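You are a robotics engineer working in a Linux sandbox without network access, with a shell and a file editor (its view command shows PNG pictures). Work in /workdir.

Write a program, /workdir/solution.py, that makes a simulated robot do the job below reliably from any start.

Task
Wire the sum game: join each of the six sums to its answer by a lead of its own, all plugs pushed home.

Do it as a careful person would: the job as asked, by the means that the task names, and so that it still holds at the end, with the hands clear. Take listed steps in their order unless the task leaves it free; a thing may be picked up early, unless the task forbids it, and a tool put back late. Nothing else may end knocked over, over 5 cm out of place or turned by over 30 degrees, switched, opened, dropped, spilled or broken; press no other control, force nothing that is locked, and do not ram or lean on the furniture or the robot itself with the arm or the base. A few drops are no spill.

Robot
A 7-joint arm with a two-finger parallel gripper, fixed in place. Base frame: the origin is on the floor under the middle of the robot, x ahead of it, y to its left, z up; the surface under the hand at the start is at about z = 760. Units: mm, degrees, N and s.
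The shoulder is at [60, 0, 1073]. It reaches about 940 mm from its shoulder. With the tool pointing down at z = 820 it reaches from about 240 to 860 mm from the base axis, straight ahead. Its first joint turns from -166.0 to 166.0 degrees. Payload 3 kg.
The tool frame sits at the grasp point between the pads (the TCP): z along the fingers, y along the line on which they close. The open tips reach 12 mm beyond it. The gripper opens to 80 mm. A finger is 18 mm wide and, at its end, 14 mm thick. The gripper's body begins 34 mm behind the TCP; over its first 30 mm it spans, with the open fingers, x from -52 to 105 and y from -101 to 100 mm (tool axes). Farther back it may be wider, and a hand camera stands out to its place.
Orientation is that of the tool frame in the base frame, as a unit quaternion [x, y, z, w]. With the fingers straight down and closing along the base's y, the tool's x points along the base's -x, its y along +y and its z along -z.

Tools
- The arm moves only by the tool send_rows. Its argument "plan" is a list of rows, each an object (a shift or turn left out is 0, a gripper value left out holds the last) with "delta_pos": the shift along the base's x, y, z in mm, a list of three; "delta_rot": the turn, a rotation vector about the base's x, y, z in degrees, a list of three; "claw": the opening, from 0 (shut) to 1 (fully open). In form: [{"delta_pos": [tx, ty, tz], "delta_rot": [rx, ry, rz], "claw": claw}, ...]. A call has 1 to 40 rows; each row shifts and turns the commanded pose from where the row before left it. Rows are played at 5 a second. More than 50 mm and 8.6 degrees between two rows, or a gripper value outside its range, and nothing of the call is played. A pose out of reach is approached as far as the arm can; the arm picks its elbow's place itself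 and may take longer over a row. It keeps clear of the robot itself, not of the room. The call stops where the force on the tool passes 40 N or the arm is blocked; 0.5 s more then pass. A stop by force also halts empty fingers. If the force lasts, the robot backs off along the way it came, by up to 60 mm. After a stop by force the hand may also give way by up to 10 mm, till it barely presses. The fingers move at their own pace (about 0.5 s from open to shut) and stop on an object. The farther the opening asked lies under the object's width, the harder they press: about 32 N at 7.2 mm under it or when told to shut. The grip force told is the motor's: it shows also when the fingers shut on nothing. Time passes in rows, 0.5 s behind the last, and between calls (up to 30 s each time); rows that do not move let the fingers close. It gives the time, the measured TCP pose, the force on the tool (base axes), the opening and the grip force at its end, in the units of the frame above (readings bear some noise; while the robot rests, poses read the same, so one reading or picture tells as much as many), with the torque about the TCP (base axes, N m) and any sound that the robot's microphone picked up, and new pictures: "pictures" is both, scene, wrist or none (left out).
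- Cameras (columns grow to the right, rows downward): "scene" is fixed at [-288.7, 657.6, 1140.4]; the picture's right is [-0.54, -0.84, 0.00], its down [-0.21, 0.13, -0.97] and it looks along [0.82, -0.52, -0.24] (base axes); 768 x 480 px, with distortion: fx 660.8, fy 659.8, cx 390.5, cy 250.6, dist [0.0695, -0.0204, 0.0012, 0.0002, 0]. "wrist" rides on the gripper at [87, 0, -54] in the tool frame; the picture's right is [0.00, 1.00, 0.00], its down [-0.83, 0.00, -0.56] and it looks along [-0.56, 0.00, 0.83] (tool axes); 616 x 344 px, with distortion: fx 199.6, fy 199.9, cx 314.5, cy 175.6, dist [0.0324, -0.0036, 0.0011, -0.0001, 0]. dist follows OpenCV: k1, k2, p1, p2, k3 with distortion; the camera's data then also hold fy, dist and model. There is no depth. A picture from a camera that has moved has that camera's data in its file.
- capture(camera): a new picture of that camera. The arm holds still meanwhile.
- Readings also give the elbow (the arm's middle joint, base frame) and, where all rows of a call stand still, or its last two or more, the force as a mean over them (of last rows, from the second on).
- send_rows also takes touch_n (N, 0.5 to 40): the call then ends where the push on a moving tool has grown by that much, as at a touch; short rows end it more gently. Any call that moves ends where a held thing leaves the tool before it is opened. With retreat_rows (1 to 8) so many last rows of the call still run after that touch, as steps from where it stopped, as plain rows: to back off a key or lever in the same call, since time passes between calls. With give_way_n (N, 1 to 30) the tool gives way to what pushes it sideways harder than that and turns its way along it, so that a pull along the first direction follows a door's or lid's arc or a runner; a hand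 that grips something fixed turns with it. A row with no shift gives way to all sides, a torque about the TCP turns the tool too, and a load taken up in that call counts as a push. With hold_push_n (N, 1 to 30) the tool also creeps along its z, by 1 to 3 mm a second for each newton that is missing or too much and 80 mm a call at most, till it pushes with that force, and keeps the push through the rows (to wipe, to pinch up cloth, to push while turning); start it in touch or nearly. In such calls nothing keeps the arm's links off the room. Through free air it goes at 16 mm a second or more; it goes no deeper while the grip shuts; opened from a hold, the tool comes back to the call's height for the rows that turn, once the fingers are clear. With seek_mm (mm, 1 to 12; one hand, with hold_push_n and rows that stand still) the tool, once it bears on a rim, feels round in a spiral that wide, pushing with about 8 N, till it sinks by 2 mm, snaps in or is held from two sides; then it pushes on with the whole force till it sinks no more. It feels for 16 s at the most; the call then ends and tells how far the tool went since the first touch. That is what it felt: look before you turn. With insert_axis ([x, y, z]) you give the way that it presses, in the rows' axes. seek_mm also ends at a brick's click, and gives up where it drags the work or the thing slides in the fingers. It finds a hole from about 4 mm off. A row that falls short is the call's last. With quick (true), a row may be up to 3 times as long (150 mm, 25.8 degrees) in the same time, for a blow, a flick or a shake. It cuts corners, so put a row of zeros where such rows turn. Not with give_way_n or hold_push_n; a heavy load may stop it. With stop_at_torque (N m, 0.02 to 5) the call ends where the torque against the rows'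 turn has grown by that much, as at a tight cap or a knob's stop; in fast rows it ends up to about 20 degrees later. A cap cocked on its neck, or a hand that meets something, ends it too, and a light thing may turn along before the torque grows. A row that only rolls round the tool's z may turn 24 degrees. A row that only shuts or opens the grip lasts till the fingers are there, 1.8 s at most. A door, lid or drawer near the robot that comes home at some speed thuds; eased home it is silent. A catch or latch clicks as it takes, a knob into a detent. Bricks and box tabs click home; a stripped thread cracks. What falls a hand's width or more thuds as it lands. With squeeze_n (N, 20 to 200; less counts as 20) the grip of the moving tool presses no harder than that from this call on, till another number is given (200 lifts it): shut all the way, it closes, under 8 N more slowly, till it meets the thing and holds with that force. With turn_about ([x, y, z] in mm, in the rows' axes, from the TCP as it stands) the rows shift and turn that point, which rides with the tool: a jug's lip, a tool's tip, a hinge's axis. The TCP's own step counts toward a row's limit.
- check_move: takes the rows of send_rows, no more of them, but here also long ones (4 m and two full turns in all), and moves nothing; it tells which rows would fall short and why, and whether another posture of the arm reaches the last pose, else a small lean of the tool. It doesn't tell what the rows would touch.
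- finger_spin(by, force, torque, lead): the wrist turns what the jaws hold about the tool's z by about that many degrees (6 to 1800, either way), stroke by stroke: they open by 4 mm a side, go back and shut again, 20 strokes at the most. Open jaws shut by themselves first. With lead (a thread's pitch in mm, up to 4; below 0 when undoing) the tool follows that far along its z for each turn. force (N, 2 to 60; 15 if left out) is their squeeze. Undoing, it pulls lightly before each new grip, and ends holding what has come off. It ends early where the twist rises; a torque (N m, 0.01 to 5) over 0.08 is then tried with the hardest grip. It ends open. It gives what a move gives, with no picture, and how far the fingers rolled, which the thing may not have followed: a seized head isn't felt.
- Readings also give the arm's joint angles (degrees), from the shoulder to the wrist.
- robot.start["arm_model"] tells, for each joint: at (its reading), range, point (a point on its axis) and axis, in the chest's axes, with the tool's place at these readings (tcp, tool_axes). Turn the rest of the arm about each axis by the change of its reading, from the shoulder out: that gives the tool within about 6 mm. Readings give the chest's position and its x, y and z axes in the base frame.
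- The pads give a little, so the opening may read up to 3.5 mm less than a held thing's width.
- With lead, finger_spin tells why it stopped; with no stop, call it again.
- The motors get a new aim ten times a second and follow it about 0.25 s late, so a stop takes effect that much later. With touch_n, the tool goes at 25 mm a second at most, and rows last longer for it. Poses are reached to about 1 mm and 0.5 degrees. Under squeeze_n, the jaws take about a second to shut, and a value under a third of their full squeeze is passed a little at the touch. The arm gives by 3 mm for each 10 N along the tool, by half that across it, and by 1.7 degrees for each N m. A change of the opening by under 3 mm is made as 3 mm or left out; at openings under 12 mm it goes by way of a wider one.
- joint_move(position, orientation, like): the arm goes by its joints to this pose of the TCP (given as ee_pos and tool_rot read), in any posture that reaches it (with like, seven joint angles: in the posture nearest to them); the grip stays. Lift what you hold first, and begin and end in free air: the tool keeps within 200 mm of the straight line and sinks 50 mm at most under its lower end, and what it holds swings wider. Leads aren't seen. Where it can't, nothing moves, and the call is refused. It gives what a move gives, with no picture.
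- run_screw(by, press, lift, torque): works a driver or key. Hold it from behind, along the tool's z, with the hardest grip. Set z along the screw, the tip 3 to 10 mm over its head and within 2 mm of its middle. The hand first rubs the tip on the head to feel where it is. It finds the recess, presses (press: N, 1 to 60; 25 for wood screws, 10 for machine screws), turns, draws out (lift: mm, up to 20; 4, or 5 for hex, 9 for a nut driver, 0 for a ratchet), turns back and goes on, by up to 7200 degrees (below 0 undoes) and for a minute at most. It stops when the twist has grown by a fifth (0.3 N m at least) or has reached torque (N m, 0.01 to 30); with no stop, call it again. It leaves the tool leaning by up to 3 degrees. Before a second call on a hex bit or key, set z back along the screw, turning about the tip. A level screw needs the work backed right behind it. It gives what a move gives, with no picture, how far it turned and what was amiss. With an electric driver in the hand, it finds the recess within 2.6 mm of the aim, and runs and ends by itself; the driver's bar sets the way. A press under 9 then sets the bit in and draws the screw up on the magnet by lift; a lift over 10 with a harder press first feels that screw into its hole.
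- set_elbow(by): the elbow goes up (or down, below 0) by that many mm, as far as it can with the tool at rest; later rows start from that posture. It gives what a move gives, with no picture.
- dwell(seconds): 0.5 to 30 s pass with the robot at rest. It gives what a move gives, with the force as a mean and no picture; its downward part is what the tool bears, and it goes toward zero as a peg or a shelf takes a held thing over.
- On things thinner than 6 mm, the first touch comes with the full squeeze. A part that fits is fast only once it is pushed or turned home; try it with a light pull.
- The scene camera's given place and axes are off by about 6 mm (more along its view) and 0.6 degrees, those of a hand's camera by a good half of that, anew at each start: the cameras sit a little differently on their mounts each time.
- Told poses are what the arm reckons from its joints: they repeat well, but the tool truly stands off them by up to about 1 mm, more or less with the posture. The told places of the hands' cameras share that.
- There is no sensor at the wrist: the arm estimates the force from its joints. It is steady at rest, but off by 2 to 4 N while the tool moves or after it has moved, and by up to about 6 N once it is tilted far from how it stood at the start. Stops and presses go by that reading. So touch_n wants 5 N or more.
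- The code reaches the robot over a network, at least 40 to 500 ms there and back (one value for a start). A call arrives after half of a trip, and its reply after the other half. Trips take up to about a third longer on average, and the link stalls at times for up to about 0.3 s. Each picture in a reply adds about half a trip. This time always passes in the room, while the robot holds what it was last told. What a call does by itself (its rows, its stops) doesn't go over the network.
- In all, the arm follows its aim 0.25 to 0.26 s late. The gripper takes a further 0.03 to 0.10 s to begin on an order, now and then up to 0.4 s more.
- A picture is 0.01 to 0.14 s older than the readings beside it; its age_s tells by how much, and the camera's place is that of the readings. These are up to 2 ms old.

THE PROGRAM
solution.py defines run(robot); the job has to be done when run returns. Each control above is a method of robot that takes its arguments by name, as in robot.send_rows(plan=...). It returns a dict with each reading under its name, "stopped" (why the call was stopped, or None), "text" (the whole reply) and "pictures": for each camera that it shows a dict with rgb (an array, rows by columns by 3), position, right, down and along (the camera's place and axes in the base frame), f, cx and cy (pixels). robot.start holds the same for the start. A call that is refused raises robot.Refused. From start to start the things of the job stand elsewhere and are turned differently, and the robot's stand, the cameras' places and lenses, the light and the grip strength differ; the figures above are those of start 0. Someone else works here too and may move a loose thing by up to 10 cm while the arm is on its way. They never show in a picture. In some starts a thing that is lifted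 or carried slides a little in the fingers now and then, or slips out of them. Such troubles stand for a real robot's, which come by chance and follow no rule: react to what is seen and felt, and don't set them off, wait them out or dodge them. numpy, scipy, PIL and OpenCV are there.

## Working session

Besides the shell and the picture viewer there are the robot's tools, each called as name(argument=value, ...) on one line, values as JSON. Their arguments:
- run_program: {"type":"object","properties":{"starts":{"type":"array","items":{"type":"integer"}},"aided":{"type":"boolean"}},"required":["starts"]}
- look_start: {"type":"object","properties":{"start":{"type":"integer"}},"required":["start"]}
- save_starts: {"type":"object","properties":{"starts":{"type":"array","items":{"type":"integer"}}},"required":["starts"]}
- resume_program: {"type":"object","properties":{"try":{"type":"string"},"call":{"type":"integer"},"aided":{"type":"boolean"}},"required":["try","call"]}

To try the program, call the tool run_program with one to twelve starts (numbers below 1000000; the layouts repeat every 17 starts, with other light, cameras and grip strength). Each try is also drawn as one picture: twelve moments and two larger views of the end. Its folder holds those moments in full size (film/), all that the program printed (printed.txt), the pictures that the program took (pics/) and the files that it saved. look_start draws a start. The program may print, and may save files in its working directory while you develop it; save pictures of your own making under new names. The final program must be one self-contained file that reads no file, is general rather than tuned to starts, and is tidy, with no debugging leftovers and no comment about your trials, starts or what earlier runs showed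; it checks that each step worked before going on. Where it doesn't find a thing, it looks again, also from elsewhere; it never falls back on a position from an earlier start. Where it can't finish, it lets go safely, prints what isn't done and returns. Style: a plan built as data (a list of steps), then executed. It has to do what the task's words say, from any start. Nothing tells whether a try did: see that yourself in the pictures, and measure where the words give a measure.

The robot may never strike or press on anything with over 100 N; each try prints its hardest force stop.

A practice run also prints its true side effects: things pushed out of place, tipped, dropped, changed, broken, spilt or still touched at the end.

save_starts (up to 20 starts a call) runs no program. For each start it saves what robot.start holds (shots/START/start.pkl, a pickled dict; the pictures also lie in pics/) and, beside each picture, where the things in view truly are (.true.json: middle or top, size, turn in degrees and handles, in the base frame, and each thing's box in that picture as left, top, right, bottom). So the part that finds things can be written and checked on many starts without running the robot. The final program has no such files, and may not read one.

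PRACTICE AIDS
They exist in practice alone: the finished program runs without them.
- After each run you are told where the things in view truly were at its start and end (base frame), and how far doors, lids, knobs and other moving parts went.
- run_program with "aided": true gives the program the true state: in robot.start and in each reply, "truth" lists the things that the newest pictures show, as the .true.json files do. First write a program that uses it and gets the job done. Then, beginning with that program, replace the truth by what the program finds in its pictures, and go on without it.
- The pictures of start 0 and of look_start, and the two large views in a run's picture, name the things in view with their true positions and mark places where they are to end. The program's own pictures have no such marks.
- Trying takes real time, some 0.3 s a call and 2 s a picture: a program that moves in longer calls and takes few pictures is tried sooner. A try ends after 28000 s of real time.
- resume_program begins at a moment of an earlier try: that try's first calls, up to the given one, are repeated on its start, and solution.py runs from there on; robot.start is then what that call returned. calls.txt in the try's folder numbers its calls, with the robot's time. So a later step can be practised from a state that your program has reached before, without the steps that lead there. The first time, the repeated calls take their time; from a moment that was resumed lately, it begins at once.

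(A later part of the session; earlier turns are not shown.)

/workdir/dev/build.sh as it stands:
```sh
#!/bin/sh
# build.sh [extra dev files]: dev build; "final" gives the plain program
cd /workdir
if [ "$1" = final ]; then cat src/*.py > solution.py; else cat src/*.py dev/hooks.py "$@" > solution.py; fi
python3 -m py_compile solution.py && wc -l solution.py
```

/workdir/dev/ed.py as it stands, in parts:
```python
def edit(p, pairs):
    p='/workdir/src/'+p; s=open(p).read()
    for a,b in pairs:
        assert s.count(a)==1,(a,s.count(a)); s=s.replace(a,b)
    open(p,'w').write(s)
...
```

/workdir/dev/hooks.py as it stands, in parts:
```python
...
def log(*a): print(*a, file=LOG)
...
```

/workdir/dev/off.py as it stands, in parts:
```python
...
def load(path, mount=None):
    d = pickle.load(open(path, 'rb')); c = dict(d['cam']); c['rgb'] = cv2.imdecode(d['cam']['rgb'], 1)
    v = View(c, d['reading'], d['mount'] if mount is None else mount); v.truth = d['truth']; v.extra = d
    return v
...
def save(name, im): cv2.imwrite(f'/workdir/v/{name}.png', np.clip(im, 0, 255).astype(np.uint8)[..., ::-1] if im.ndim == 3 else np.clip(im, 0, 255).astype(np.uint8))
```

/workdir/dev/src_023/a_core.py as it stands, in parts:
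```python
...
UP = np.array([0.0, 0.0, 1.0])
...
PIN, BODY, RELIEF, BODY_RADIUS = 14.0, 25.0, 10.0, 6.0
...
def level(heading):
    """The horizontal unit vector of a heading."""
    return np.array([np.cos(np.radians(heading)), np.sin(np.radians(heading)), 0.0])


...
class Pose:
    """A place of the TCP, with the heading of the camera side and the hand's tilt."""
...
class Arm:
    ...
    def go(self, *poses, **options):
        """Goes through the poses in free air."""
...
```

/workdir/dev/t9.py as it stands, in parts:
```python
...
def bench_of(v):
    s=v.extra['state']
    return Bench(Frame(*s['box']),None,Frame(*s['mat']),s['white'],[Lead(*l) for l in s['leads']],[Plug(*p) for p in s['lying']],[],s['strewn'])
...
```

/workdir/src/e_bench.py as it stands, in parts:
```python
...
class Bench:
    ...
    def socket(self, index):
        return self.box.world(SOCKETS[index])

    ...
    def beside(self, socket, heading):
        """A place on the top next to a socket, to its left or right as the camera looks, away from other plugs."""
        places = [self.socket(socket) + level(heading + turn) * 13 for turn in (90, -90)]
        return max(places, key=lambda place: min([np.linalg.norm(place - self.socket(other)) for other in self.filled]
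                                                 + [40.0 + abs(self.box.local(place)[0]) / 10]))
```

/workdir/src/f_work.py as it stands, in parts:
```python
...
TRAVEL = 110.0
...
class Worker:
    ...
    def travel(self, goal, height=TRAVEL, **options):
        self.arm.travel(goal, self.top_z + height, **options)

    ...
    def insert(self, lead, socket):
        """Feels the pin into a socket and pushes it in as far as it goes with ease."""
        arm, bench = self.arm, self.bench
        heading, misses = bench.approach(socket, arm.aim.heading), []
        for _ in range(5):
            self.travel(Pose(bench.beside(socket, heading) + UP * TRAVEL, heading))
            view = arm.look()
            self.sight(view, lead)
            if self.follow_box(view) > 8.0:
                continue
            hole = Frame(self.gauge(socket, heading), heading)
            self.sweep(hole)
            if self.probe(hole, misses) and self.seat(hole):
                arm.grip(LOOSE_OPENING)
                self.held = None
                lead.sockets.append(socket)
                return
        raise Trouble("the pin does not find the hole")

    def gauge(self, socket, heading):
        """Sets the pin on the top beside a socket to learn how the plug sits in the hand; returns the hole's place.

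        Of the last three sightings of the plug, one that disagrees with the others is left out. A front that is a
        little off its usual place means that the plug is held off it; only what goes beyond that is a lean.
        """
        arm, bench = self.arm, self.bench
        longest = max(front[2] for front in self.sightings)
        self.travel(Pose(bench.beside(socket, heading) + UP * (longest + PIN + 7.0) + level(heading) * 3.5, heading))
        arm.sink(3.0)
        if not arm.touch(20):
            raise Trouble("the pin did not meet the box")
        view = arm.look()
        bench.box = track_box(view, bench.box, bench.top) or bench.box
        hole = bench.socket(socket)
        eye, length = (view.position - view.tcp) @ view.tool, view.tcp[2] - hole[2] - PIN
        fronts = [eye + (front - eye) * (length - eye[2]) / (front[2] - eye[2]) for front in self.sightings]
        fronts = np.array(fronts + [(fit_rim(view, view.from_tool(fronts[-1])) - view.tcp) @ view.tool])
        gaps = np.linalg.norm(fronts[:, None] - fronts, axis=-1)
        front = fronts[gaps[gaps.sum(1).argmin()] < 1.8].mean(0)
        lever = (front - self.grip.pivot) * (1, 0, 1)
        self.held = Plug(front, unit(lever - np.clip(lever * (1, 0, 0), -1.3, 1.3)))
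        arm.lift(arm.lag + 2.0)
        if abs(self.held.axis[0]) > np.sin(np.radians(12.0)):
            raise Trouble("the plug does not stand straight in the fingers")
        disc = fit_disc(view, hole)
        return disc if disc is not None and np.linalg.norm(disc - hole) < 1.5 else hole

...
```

```bash
cd /workdir && cat dev/hooks.py dev/reb.py dev/chk.py dev/sum.py dev/crop.py dev/ed.py dev/x7.py; ls runs | tail -30
```

```text
# ---- practice only
import pickle, traceback, functools
np.set_printoptions(precision=1, suppress=True, linewidth=200)
LOG = open('log.txt', 'w', buffering=1)
def log(*a): print(*a, file=LOG)
_print = print
def print(*a, **k):
    if 'file' not in k: log('!!', *a)
    _print(*a, **k)
class Spy:
    def __init__(s, robot):
        s.r = robot; s.start = robot.start; s.Refused = robot.Refused; s.n = 0; s.last = robot.start; s.calls = 0; s.truth = None; s.tag = ''
    def send_rows(s, **k):
        L = s.last = s.r.send_rows(**k); s.calls += 1
        o = ' '.join(f'{a[:2]}{b:g}' for a, b in k.items() if a != 'plan')
        log(f"   #{s.calls} t{L['time_s']:.0f} n{len(k['plan'])} dz{sum(r.get('delta_pos', (0, 0, 0))[2] for r in k['plan']):.1f} p{L['ee_pos']} F{L['contact_force']} w{L['grip_width']} q{[round(q) for q in L['joint angles']]} {o} {(L['stopped'] or '')[:60]} {L.get('sound') or ''}")
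        return L
    def joint_move(s, **k):
        try: L = s.last = s.r.joint_move(**k)
        except s.Refused as e: log('!! JOINT refused', e); raise
        finally: s.calls += 1
        log(f"   JOINT #{s.calls} t{L['time_s']:.0f} p{L['ee_pos']} q{[round(q) for q in L['joint angles']]} {L['stopped']}")
        return L
    def dwell(s, **k):
        L = s.last = s.r.dwell(**k); s.calls += 1
        return L
    def capture(s, **k):
        L = s.r.capture(**k); s.calls += 1; s.truth = L.get('truth')
        c = dict(L['pictures'][k['camera']]); c['rgb'] = cv2.imencode('.png', c['rgb'])[1]
        w = WORKER[0]
        pickle.dump(dict(cam=c, reading={a: s.last[a] for a in ('ee_pos', 'tool_rot', 'grip_width')}, truth=s.truth, mount=w.arm.mount, tag=s.tag, state=state(w)), open(f'v{s.n:03d}.pkl', 'wb'))
        near = ''
        if s.truth and w.held:
            R = w.arm.axes
            for t in s.truth:
                if t['name'].endswith('plug') and np.linalg.norm(np.array(t['centre']) - w.arm.position) < 35:
                    near += f" {t['name']} in tool {(np.array(t['centre']) - w.arm.position) @ R} tilt {t.get('tilt')}"
        log(f'   #{s.calls} pic v{s.n:03d}{near}'); s.n += 1
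        return L
WORKER = []
def state(w):
    b = w.bench
    if b is None: return None
    return dict(box=(b.box.origin, b.box.heading), mat=(b.mat.origin, b.mat.heading), white=b.white, leads=[(l.tint, l.place, list(l.sockets)) for l in b.leads],
                lying=[(p.front, p.axis) for p in b.lying], held=w.held and (w.held.front, w.held.axis), grip=w.grip and (w.grip.tilt, w.grip.turn), lead=getattr(w, 'cur', None), more=dict(sightings=list(w.sightings)), strewn=b.strewn[::4])
def brief(x):
    b = WORKER[0].bench
    if isinstance(x, Pose): return 'Pose'
    if isinstance(x, Plug):
        if np.linalg.norm(x.front) < 100: return f'Held({x.front} a{np.degrees(np.arctan2(x.axis[0], x.axis[2])):.1f} s{x.score:.2f})'
        return f'Plug({b.box.local(x.front)} z{x.front[2] - b.box.origin[2]:.1f} h{wrap(x.heading - b.box.heading):.0f} s{x.score:.2f})'
    if isinstance(x, (list, tuple)): return '[' + ', '.join(map(brief, x)) + ']'
    if isinstance(x, Frame): return f'Frame({x.origin} {x.heading:.1f})'
    if isinstance(x, Lead): return f'Lead{[id(l) for l in b.leads].index(id(x))}{x.tint}'
    if isinstance(x, float): return f'{x:.2f}'
    return str(x)
def watch(owner, name, step=False):
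    f = getattr(owner, name) if owner else globals()[name]
    @functools.wraps(f)
    def g(*a, **k):
        if step:
            w = a[0]; w.arm.robot.tag = name; log(f'== {name}', brief(a[1:]), f'#{w.arm.robot.calls}')
            if len(a) > 1 and isinstance(a[1], Lead): w.cur = [id(l) for l in w.bench.leads].index(id(a[1]))
        r = f(*a, **k)
        if r is not None: log(f'  > {name}', brief(r))
        return r
    setattr(owner, name, g) if owner else globals().__setitem__(name, g)
for n in ('survey', 'pick', 'put_down', 'stand_up', 'lay_out', 'insert', 'press', 'tug', 'recover', 'inspect'): watch(Worker, n, True)
for n in ('find', 'loose_plugs', 'follow_box', 'seat', 'bear_down'): watch(Worker, n)
_comb = Worker.comb
def comb(s, socket, heading, way):
    log('  > COMB', socket, round(wrap(heading - s.bench.box.heading)), way); return _comb(s, socket, heading, way)
Worker.comb = comb
_clasp = Worker.clasp
def clasp(s, home, height):
    n = s.arm.robot.calls; r = _clasp(s, home, height); log('  > CLASP', r, (s.arm.robot.calls - n + 1) // 3, round(s.arm.position[2] - home.position[2], 1), s.arm.opening); return r
Worker.clasp = clasp
_gauge = Worker.gauge
def gauge(s, *a):
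    try: return _gauge(s, *a)
    finally: log('  > gauged', brief(s.held), np.round(s.sightings, 1).tolist())
Worker.gauge = gauge
_probe = Worker.probe
def probe(s, hole, misses):
    r = _probe(s, hole, misses); log('  > PROBES', len(misses), np.array(misses).tolist() and np.round(misses, 1).tolist(), 'hit', r and hole.local(s.tip)); return r
Worker.probe = probe
_push = Arm.push
def push(s, force, floor, *a):
    r = _push(s, force, floor, *a); log('  > REBOUND', force, round(s.position[2] - r, 1)); log('  > PUSH', force, round(r - WORKER[0].bench.box.origin[2] - 37, 1)); return r
Arm.push = push
_press = Worker.press
def press(s, lead, socket):
    try: return _press(s, lead, socket)
    finally: pickle.dump(s.bench.top, open('top.pkl', 'wb'))
Worker.press = press
_inspect = Worker.inspect
def inspect(s):
    try: return _inspect(s)
    finally:
        log('  > FILLED', sorted(s.bench.filled))
        for t in s.arm.robot.truth or []:
            if t['name'].endswith('plug'):
                c = np.array(t['centre']); d = s.bench.box.local(c) - SOCKETS; k = np.linalg.norm(d, axis=1).argmin()
                log('  > END', t['name'], k, d[k], round(c[2] - s.bench.box.origin[2], 1), t.get('tilt'))
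Worker.inspect = inspect
PLUG_IN = (Worker.take, Worker.stand_up, Worker.lay_out, Worker.insert, Worker.press)
for n in ('fit_held', 'place_box'): watch(None, n)
_see = see_through
def see_through(*a):
    r = _see(*a); log('  > BARE', np.round(r, 2).tolist()); return r
watch(Bench, 'free_spot')
_init = Worker.__init__
def init(s, robot): WORKER.append(s); s.bench = None; _init(s, robot)
Worker.__init__ = init
_run = run
def run(robot):
    spy = Spy(robot)
    try: _run(spy)
    except Exception:
        log(traceback.format_exc()); _print(traceback.format_exc()[-600:])
    if WORKER[0].bench: pickle.dump(WORKER[0].bench.top, open('top.pkl', 'wb'))
import sys,glob,re
for run in sorted(glob.glob('/workdir/runs/'+sys.argv[1]+'_start*')):
    t=open(run+'/log.txt').read(); out=[]
    for seg in t.split('== '):
        m=re.match(r'press \[Lead\d\[.*?\], (\d+)\]',seg)
        if m:
            for r,p in re.findall(r'REBOUND 32.0 (\S+)\n  > PUSH 32.0 (\S+)',seg):
                if float(r)>0.35 or m[1] in '39': out.append(f'{m[1]}:{p}/{r}')
    misses=[int(x) for x in re.findall(r'PROBES (\d+)',t)]
    print(run[-8:],' '.join(out),'| misses',misses)
__name__='x'
exec(open('/workdir/dev/t9.py').read())
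T=[]
for run in sorted(glob.glob('/workdir/runs/'+sys.argv[1]+'_start*')):
    t=open(run+'/log.txt').read(); P={}
    for seg in t.split('== '):
        m=re.match(r'press \[Lead\d\[.*?\], (\d+)\]',seg)
        if m: P[int(m[1])]=float(re.findall(r'PUSH 32.0 (\S+)',seg)[-1])
    n=[int(x) for x in re.findall(r'pic v(\d+)',t[t.index('== inspect'):])[:3]]
    V=[load(f'{run}/v{k:03d}.pkl') for k in n]; b=bench_of(V[-1])
    black=min(b.leads,key=lambda l:np.linalg.norm(l.tint)).sockets
    col=[P[k] for k in P if k not in black]
    print(run[-8:],sorted(sorted(l.sockets) for l in b.leads),'black',{k:P[k] for k in black},'coloured',min(col),max(col))
    row=[]
    for v in (V[0],V[2]):
        c=v.project(b.box.world((0,-12),12)).round().astype(int)
        row.append(cv2.resize(v.rgb[c[1]-45:c[1]+45,c[0]-55:c[0]+55],None,fx=2.7,fy=2.7,interpolation=cv2.INTER_CUBIC))
    im=np.hstack(row); cv2.putText(im,run[-8:],(3,14),0,0.5,(255,255,255),1); T.append(im)
while len(T)%3: T.append(T[0]*0)
save('a',np.vstack([np.hstack(T[i:i+3]) for i in range(0,len(T),3)]))
# sum.py [-a] run... : one line for each step (only the eventful ones without -a)
import sys,re
ALL='-a' in sys.argv
def show(line):
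    if line and (ALL or re.search(r'!![^!]|DOWN|CLASP|MOVED|tug|m[4-9]|m1\d|UNSE|P\S+ P|s\S+ s-?\d|END', line)): print(line[:420])
for run in [a for a in sys.argv[1:] if a!='-a']:
    print('---',run); line=''; ends=[]
    for l in open(f'/workdir/runs/{run}/log.txt'):
        l=l.strip()
        m=re.match(r'== (\w+) .*?(Lead\d)?.*#(\d+)',l)
        if m:
            n=m[1]
            if n in('pick','inspect') and ' ins' in line: show(line); line=''
            if n=='pick': line+=f' pick#{m[3]}'
            elif n=='put_down': line+=' DOWN'
            elif n=='insert': line+=f" ins{re.search(r', (\d+)\]',l)[1]}#{m[3]}"
            elif n not in('stand_up','lay_out','press','survey','recover'): line+=f' {n.upper() if n=="inspect" else n}#{m[3]}'
        elif l.startswith('> find'):
            m=re.search(r'Plug\(\[ *(\S+) +(\S+) *\] z(\S+) h(\S+) .*tilt=(\d+), turn=(-?\d+)',l)
            if m: line+=f'({float(m[1]):.0f},{float(m[2]):.0f},{m[4]}{"^" if float(m[3])>0 else ""} g{m[5]}/{m[6]})'
        elif l.startswith('> gauged'): line+=' a'+re.search(r' a(\S+)',l)[1]
        elif l.startswith('> PROBES'): line+=' m'+l.split()[2]+('x' if 'False' in l else '')
        elif l.startswith('> PUSH'): line+=(' s' if float(l.split()[2])<20 else ' P')+l.split()[3]
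        elif l.startswith('> CLASP') and not l.startswith('> CLASP True 1 '): line+=' CLASP'+l.split()[2][0]+l.split()[3]
        elif l.startswith('> seat False'): line+=' UNSEATED'
        elif l.startswith('> follow_box') and float(l.split()[2])>4: line+=' MOVED'+l.split()[2]
        elif l.startswith('> FILLED'): ends=[]; line+=f" F{l.count(',')+1}"
        elif l.startswith('> END'):
            m=re.search(r'END (\w+) plug (\d+) \[ *(\S+) +(\S+) *\] (\S+)',l)
            ends.append(f'{m[1][:3]}{m[2]}:{m[5]}'+('' if abs(float(m[3]))+abs(float(m[4]))<4 else '?'))
        elif l.startswith('!!'): line+=' !!'+l.split(': ',1)[-1].replace('the ','')[:22]
        elif 'Error' in l: line+=' '+l
    show(line); print('  ',' '.join(ends))
# crop.py out run cols scale box(x0,y0,x1,y1) n...
exec(open('/workdir/dev/off.py').read())
out,cols,sc=sys.argv[1],int(sys.argv[2]),float(sys.argv[3]); x0,y0,x1,y1=map(int,sys.argv[4].split(','))
T=[]; run=None
for a in sys.argv[5:]:
    if '_' in a: run=a; continue
    v=load(f'/workdir/runs/{run}/v{int(a):03d}.pkl'); t=cv2.resize(v.rgb[y0:y1,x0:x1],None,fx=sc,fy=sc,interpolation=cv2.INTER_CUBIC if sc>1 else cv2.INTER_AREA)
    cv2.putText(t,f"{run[9:]}:{a} {v.extra.get('tag','')}",(3,14),0,0.45,(255,255,255),1); T.append(t)
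while len(T)%cols: T.append(T[0]*0)
save(out,np.vstack([np.hstack(T[i:i+cols]) for i in range(0,len(T),cols)]))
def edit(p, pairs):
    p='/workdir/src/'+p; s=open(p).read()
    for a,b in pairs:
        assert s.count(a)==1,(a,s.count(a)); s=s.replace(a,b)
    open(p,'w').write(s)
def between(p,a,b,new):
    p='/workdir/src/'+p; s=open(p).read(); i=s.index(a); j=s.index(b,i); open(p,'w').write(s[:i]+new+s[j:])

_plan = make_plan
def make_plan(bench, pairs):
    p = _plan(bench, pairs)
    a, b = p[8].lead, p[10].lead
    return p[:11]
Worker.sweep = lambda s, hole: None
024_start101
024_start102
024_start103
024_start104
024_start105
024_start106
024_start107
024_start108
024_start109
024_start110
024_start111
025_start105
026_start105
027_start102
027_start105
027_start106
027_start109
028_start102
028_start105
028_start106
028_start107
028_start109
028_start34
028_start37
028_start39
028_start43
029_start105
029_start107
029_start109
029_start39
```

View /workdir/v/a.png

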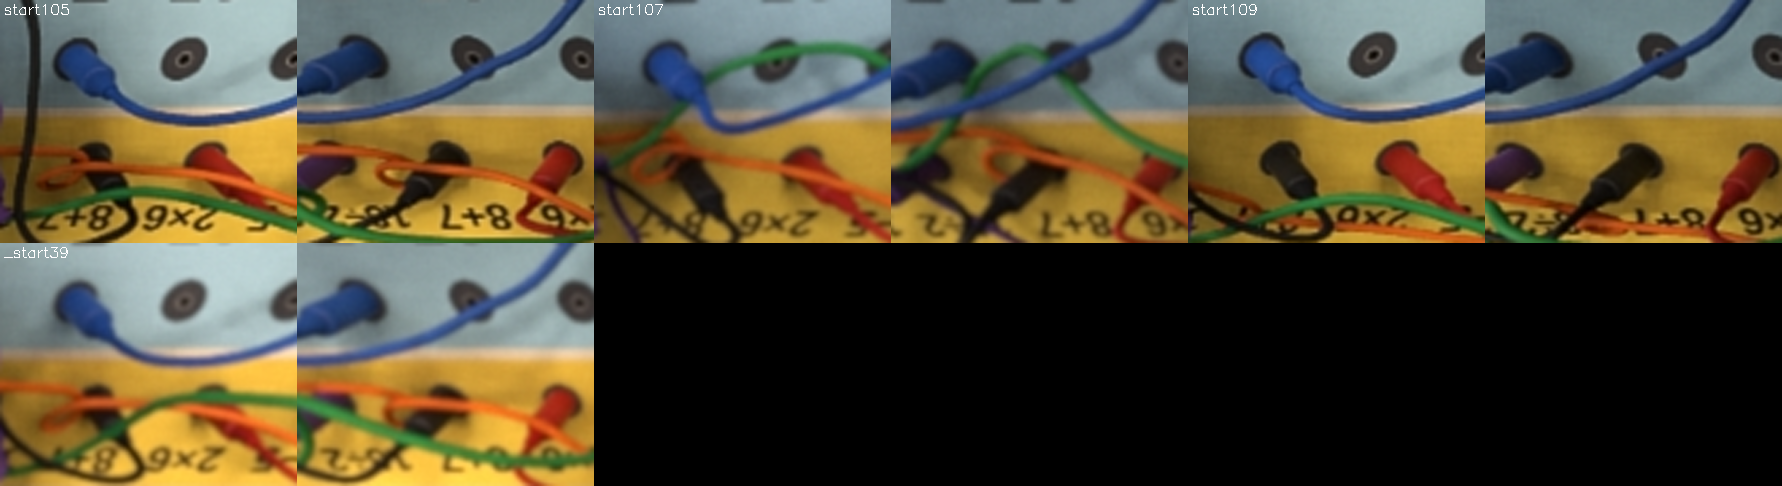

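```bash
cd /workdir && cat dev/t9.py dev/off.py | head -60; grep -n "== insert\|pic v" runs/028_start107/log.txt | grep -A2 "== insert" | grep -v '^--' | head -60
```

```text
exec(open('/workdir/dev/off.py').read())
import time,re
def bench_of(v):
    s=v.extra['state']
    return Bench(Frame(*s['box']),None,Frame(*s['mat']),s['white'],[Lead(*l) for l in s['leads']],[Plug(*p) for p in s['lying']],[],s['strewn'])
def show(b,p): return f'{b.box.local(p.front)} {wrap(p.heading-b.box.heading):.0f}'
if __name__=='__main__':
  for s in range(20,32):
    run=f'/workdir/runs/017_start{s}'; out=[]
    for seg in open(run+'/log.txt').read().split('== '):
        m=re.search(r'> find \[Plug\(\[ *(\S+) +(\S+) *\] z(\S+) h(\S+) .*tilt=(\d+), turn=(-?\d+)',seg)
        if not seg.startswith('pick') or not m: continue
        pics=re.findall(r'pic v(\d+)',seg); b=bench_of(load(f'{run}/v{pics[-1]}.pkl'))
        p=Plug(b.box.world((float(m[1]),float(m[2])),float(m[3])),level(b.box.heading+float(m[4])))
        g=b.best_grip(p)
        if g is None or (g.tilt,g.turn)!=(int(m[5]),int(m[6])): out.append(f'{show(b,p)} {m[5]}/{m[6]}->{g and (g.tilt,g.turn)}')
    print(s,'; '.join(out[:6]))
  b=bench_of(load('/workdir/runs/017_start28/v091.pkl')); used=[]
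  for i in range(5):
    t=time.time(); p=b.free_spot(-1,3,Grip(15,0),used); used.append(p); print(show(b,p),b.best_grip(p),round(time.time()-t,1))
# offline helpers: load src + saved views
import sys, glob, pickle, os
for f in sorted(glob.glob('/workdir/src/*.py')): exec(compile(open(f).read(), f, 'exec'))
np.set_printoptions(precision=2, suppress=True, linewidth=170)
def load(path, mount=None):
    d = pickle.load(open(path, 'rb')); c = dict(d['cam']); c['rgb'] = cv2.imdecode(d['cam']['rgb'], 1)
    v = View(c, d['reading'], d['mount'] if mount is None else mount); v.truth = d['truth']; v.extra = d
    return v
STARTS = [1,2,3,4,5,6,7,8,9,13,14,16]
def survey(s):
    V = [load(f'/workdir/runs/011_start{s}/v{i:03d}.pkl', np.zeros(6)) for i in range(9)]
    p = f'/workdir/runs/011_start{s}/cal.pkl'
    if not os.path.exists(p):
        box = spot_box(V[0], 805.); D = find_discs(V[0], box); box = fit_frame(SOCKETS[list(D)], np.array(list(D.values())))
        for _ in range(2): m, box, e = calibrate(V[2:8], box)
        pickle.dump((m, box.origin, box.heading), open(p, 'wb'))
    m, o, h = pickle.load(open(p, 'rb'))
    for v in V: v.remount(m)
    return V, Frame(o, h)
def save(name, im): cv2.imwrite(f'/workdir/v/{name}.png', np.clip(im, 0, 255).astype(np.uint8)[..., ::-1] if im.ndim == 3 else np.clip(im, 0, 255).astype(np.uint8))
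55:== insert [Lead0[ 0.7 -0.6], 12] #55
57:   #58 pic v014 orange plug in tool [-4.2 -0.5 21. ] tilt 2
66:   #66 pic v015 orange plug in tool [-4.3  0.  21.5] tilt 2
129:== insert [Lead0[ 0.7 -0.6], 1] #113
131:   #116 pic v020 orange plug in tool [-1.5  0.3 20.3] tilt 2
144:   #128 pic v021 orange plug in tool [-1.9 -0.5 20.8] tilt 2
208:== insert [Lead4[ 1.1 -0. ], 6] #177
210:   #180 pic v026 red plug in tool [-0.6 -0.2 20.2] tilt 3
222:   #191 pic v027 red plug in tool [-0.4 -0.8 20.9] tilt 2
283:== insert [Lead4[ 1.1 -0. ], 2] #236
285:   #239 pic v032 red plug in tool [-0.5 -0.5 20.3] tilt 2
297:   #250 pic v033 red plug in tool [-0.8  0.4 21.1] tilt 2
363:== insert [Lead5[-0.4  0.6], 0] #301
365:   #304 pic v038 blue plug in tool [-1.4 -0.7 23.8] tilt 1
377:   #315 pic v039 blue plug in tool [-1.1 -0.3 23.8] tilt 1
443:== insert [Lead5[-0.4  0.6], 10] #365
445:   #368 pic v044 blue plug in tool [-2.6 -0.4 20.5] tilt 1
456:   #378 pic v045 blue plug in tool [-2.4  0.3 21.6] tilt 1
540:== insert [Lead3[-0.7 -0.5], 7] #442
542:   #445 pic v052 green plug in tool [-1.8 -0.4 21.6] tilt 2
552:   #454 pic v053 green plug in tool [-1.4 -0.6 23.4] tilt 4
621:== insert [Lead3[-0.7 -0.5], 5] #507
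623:   #510 pic v058 green plug in tool [-2.5  0.  20.7] tilt 1
633:   #519 pic v059 green plug in tool [-2.7 -0.2 21.4] tilt 1
705:== insert [Lead2[0.3 0.7], 11] #576
707:   #579 pic v064 purple plug in tool [-4.2 -0.4 20.6] tilt 1
717:   #588 pic v065 purple plug in tool [-4.  -0.  20.6] tilt 1
780:== insert [Lead2[0.3 0.7], 4] #635
782:   #638 pic v070 purple plug in tool [-3.8 -0.3 21.5] tilt 4
785:   #641 pic v071 purple plug in tool [-3.5 -1.3 20.8] tilt 18
860:== insert [Lead1[0. 0.], 3] #701
862:   #704 pic v077
872:   #713 pic v078
939:== insert [Lead1[0. 0.], 9] #765
941:   #768 pic v084
952:   #778 pic v085
```

```bash
cd /workdir && cat > dev/seq.py <<'EOF'
# seq.py run... : the box as seen in the first picture of each pick (find view), rectified
__name__='x'
exec(open('/workdir/dev/t9.py').read())
rows=[]
steps=[int(x) for x in sys.argv[1].split(',')]
for run in sys.argv[2:]:
    run='/workdir/runs/'+run; t=open(run+'/log.txt').read(); row=[]; k=0
    ins=[seg for seg in t.split('== ') if seg.startswith('insert')]
    for k in steps:
        seg=ins[k]; pics=re.findall(r'pic v(\d+)',seg)
        for p in pics[:2]:
            v=load(f'{run}/v{p}.pkl'); b=bench_of(v)
            im=cv2.resize(v.rgb[40:344,100:520],None,fx=1.1,fy=1.1,interpolation=cv2.INTER_CUBIC)
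            cv2.putText(im,f"{run[-8:]} ins{re.search(r', (\d+)\]',seg)[1]} v{p}",(3,14),0,0.5,(255,255,255),1); row.append(im)
    rows.append(row)
n=max(map(len,rows))
save('a',np.vstack([np.hstack(r+[r[0]*0]*(n-len(r))) for r in rows]))
EOF
python3 dev/seq.py 3,9 028_start107 028_start105 029_start109 028_start39
```

```text
(no output)
```

View /workdir/v/a.png

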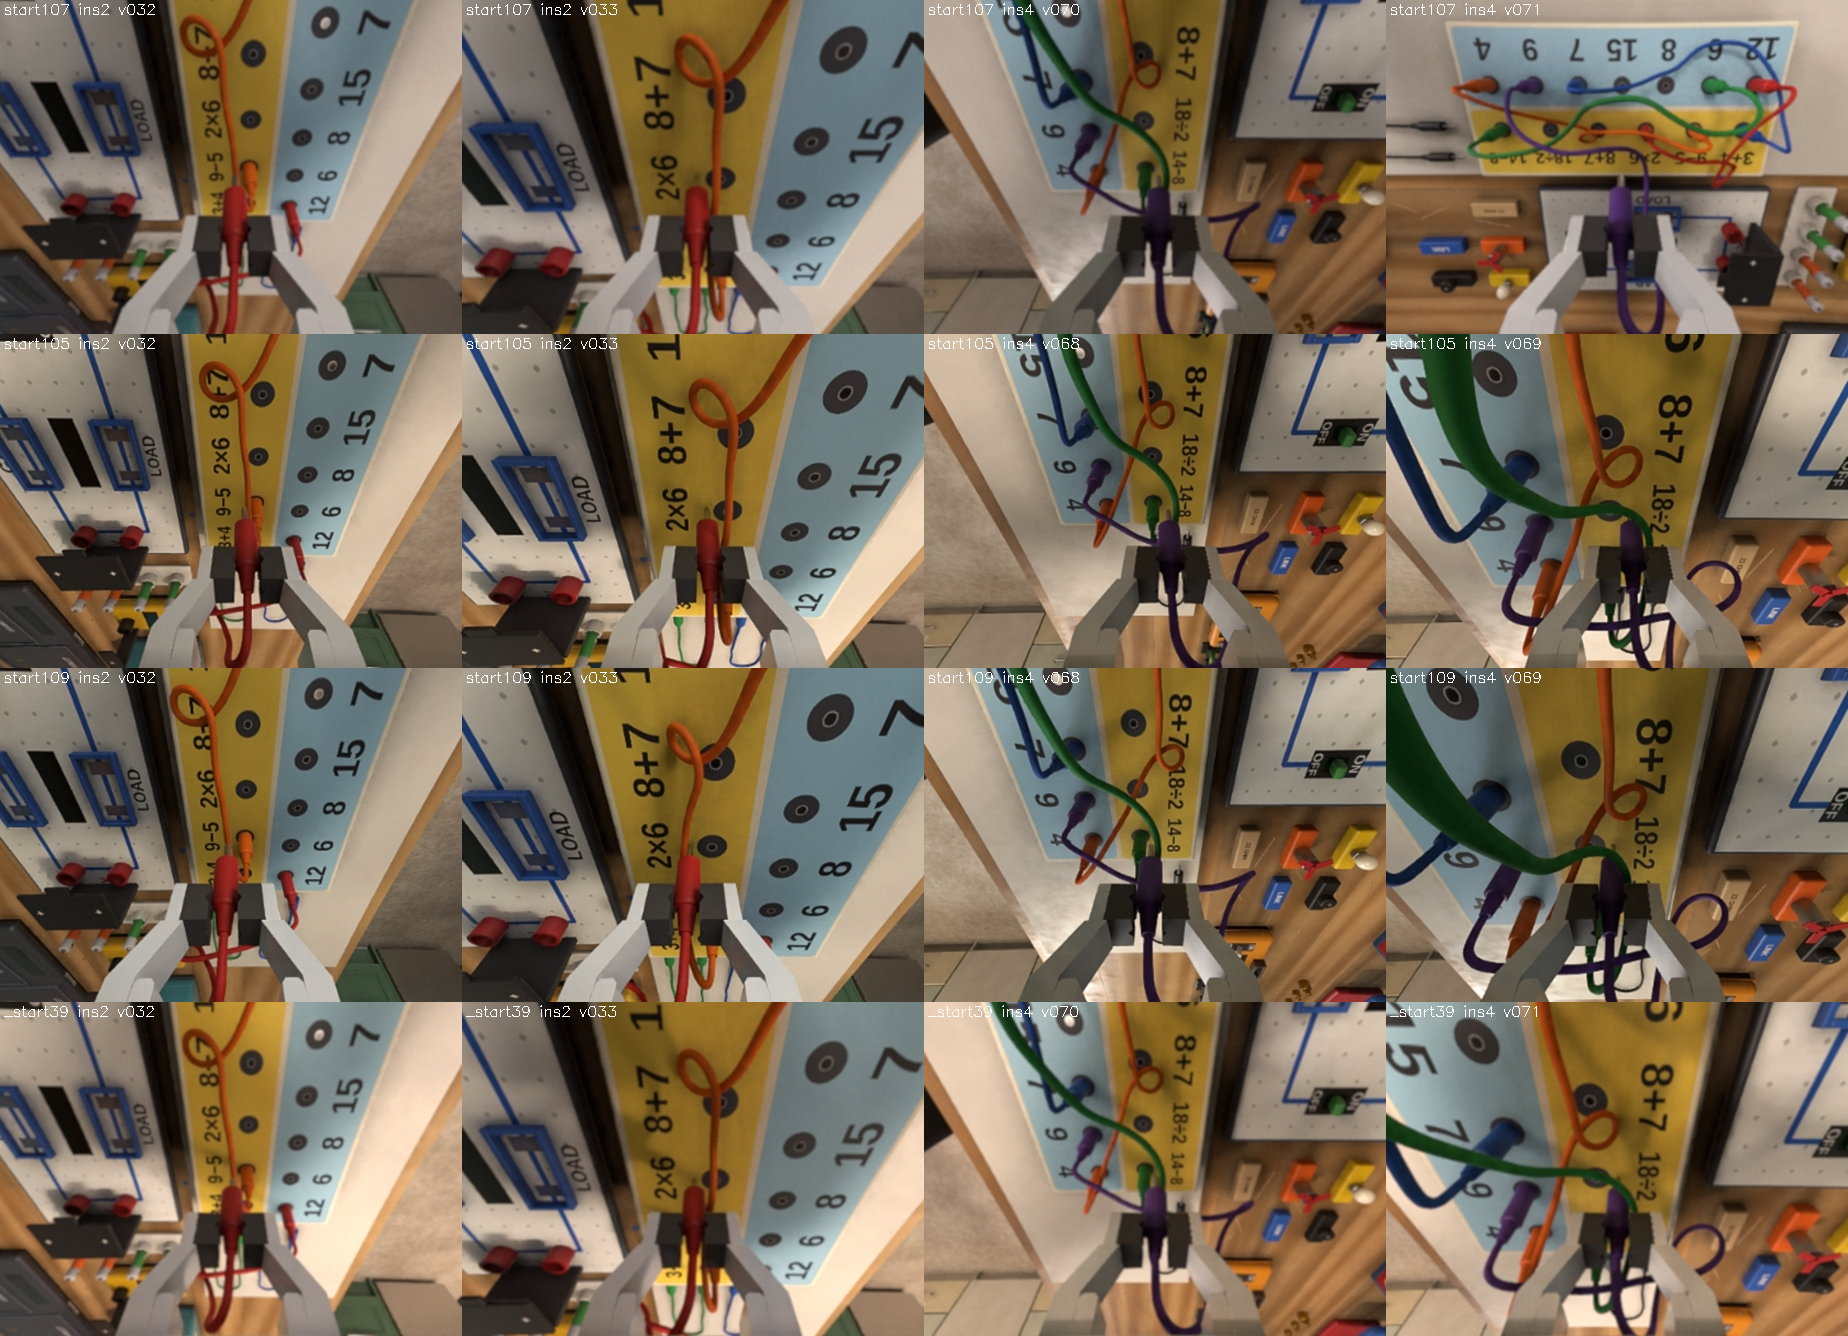

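```bash
cd /workdir && cp -r src dev/src_029 && python3 - <<'EOF'
exec(open('/workdir/dev/ed.py').read())
edit('f_work.py',[
('''            self.travel(Pose(bench.beside(socket, heading) + UP * TRAVEL, heading))
''','''            self.travel(Pose(bench.socket(socket) + UP * TRAVEL, heading))
'''),
('''        Of the last three sightings of the plug, one that disagrees with the others is left out. A front that is a
        little off its usual place means that the plug is held off it; only what goes beyond that is a lean.
''','''        The plug comes down over the socket and only then moves aside, so that it drags no cord across the hole.
        Of the last three sightings of the plug, one that disagrees with the others is left out. A front that is a
        little off its usual place means that the plug is held off it; only what goes beyond that is a lean.
'''),
('''        longest = max(front[2] for front in self.sightings)
        self.travel(Pose(bench.beside(socket, heading) + UP * (longest + PIN + 7.0) + level(heading) * 3.5, heading))
''','''        hover = UP * (max(front[2] for front in self.sightings) + PIN + 7.0) + level(heading) * 3.5
        self.travel(Pose(bench.socket(socket) + hover, heading))
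        arm.go(Pose(bench.beside(socket, heading) + hover, heading), step=7.0)
'''),
])
EOF
dev/build.sh
```

```text
1663 solution.py
```

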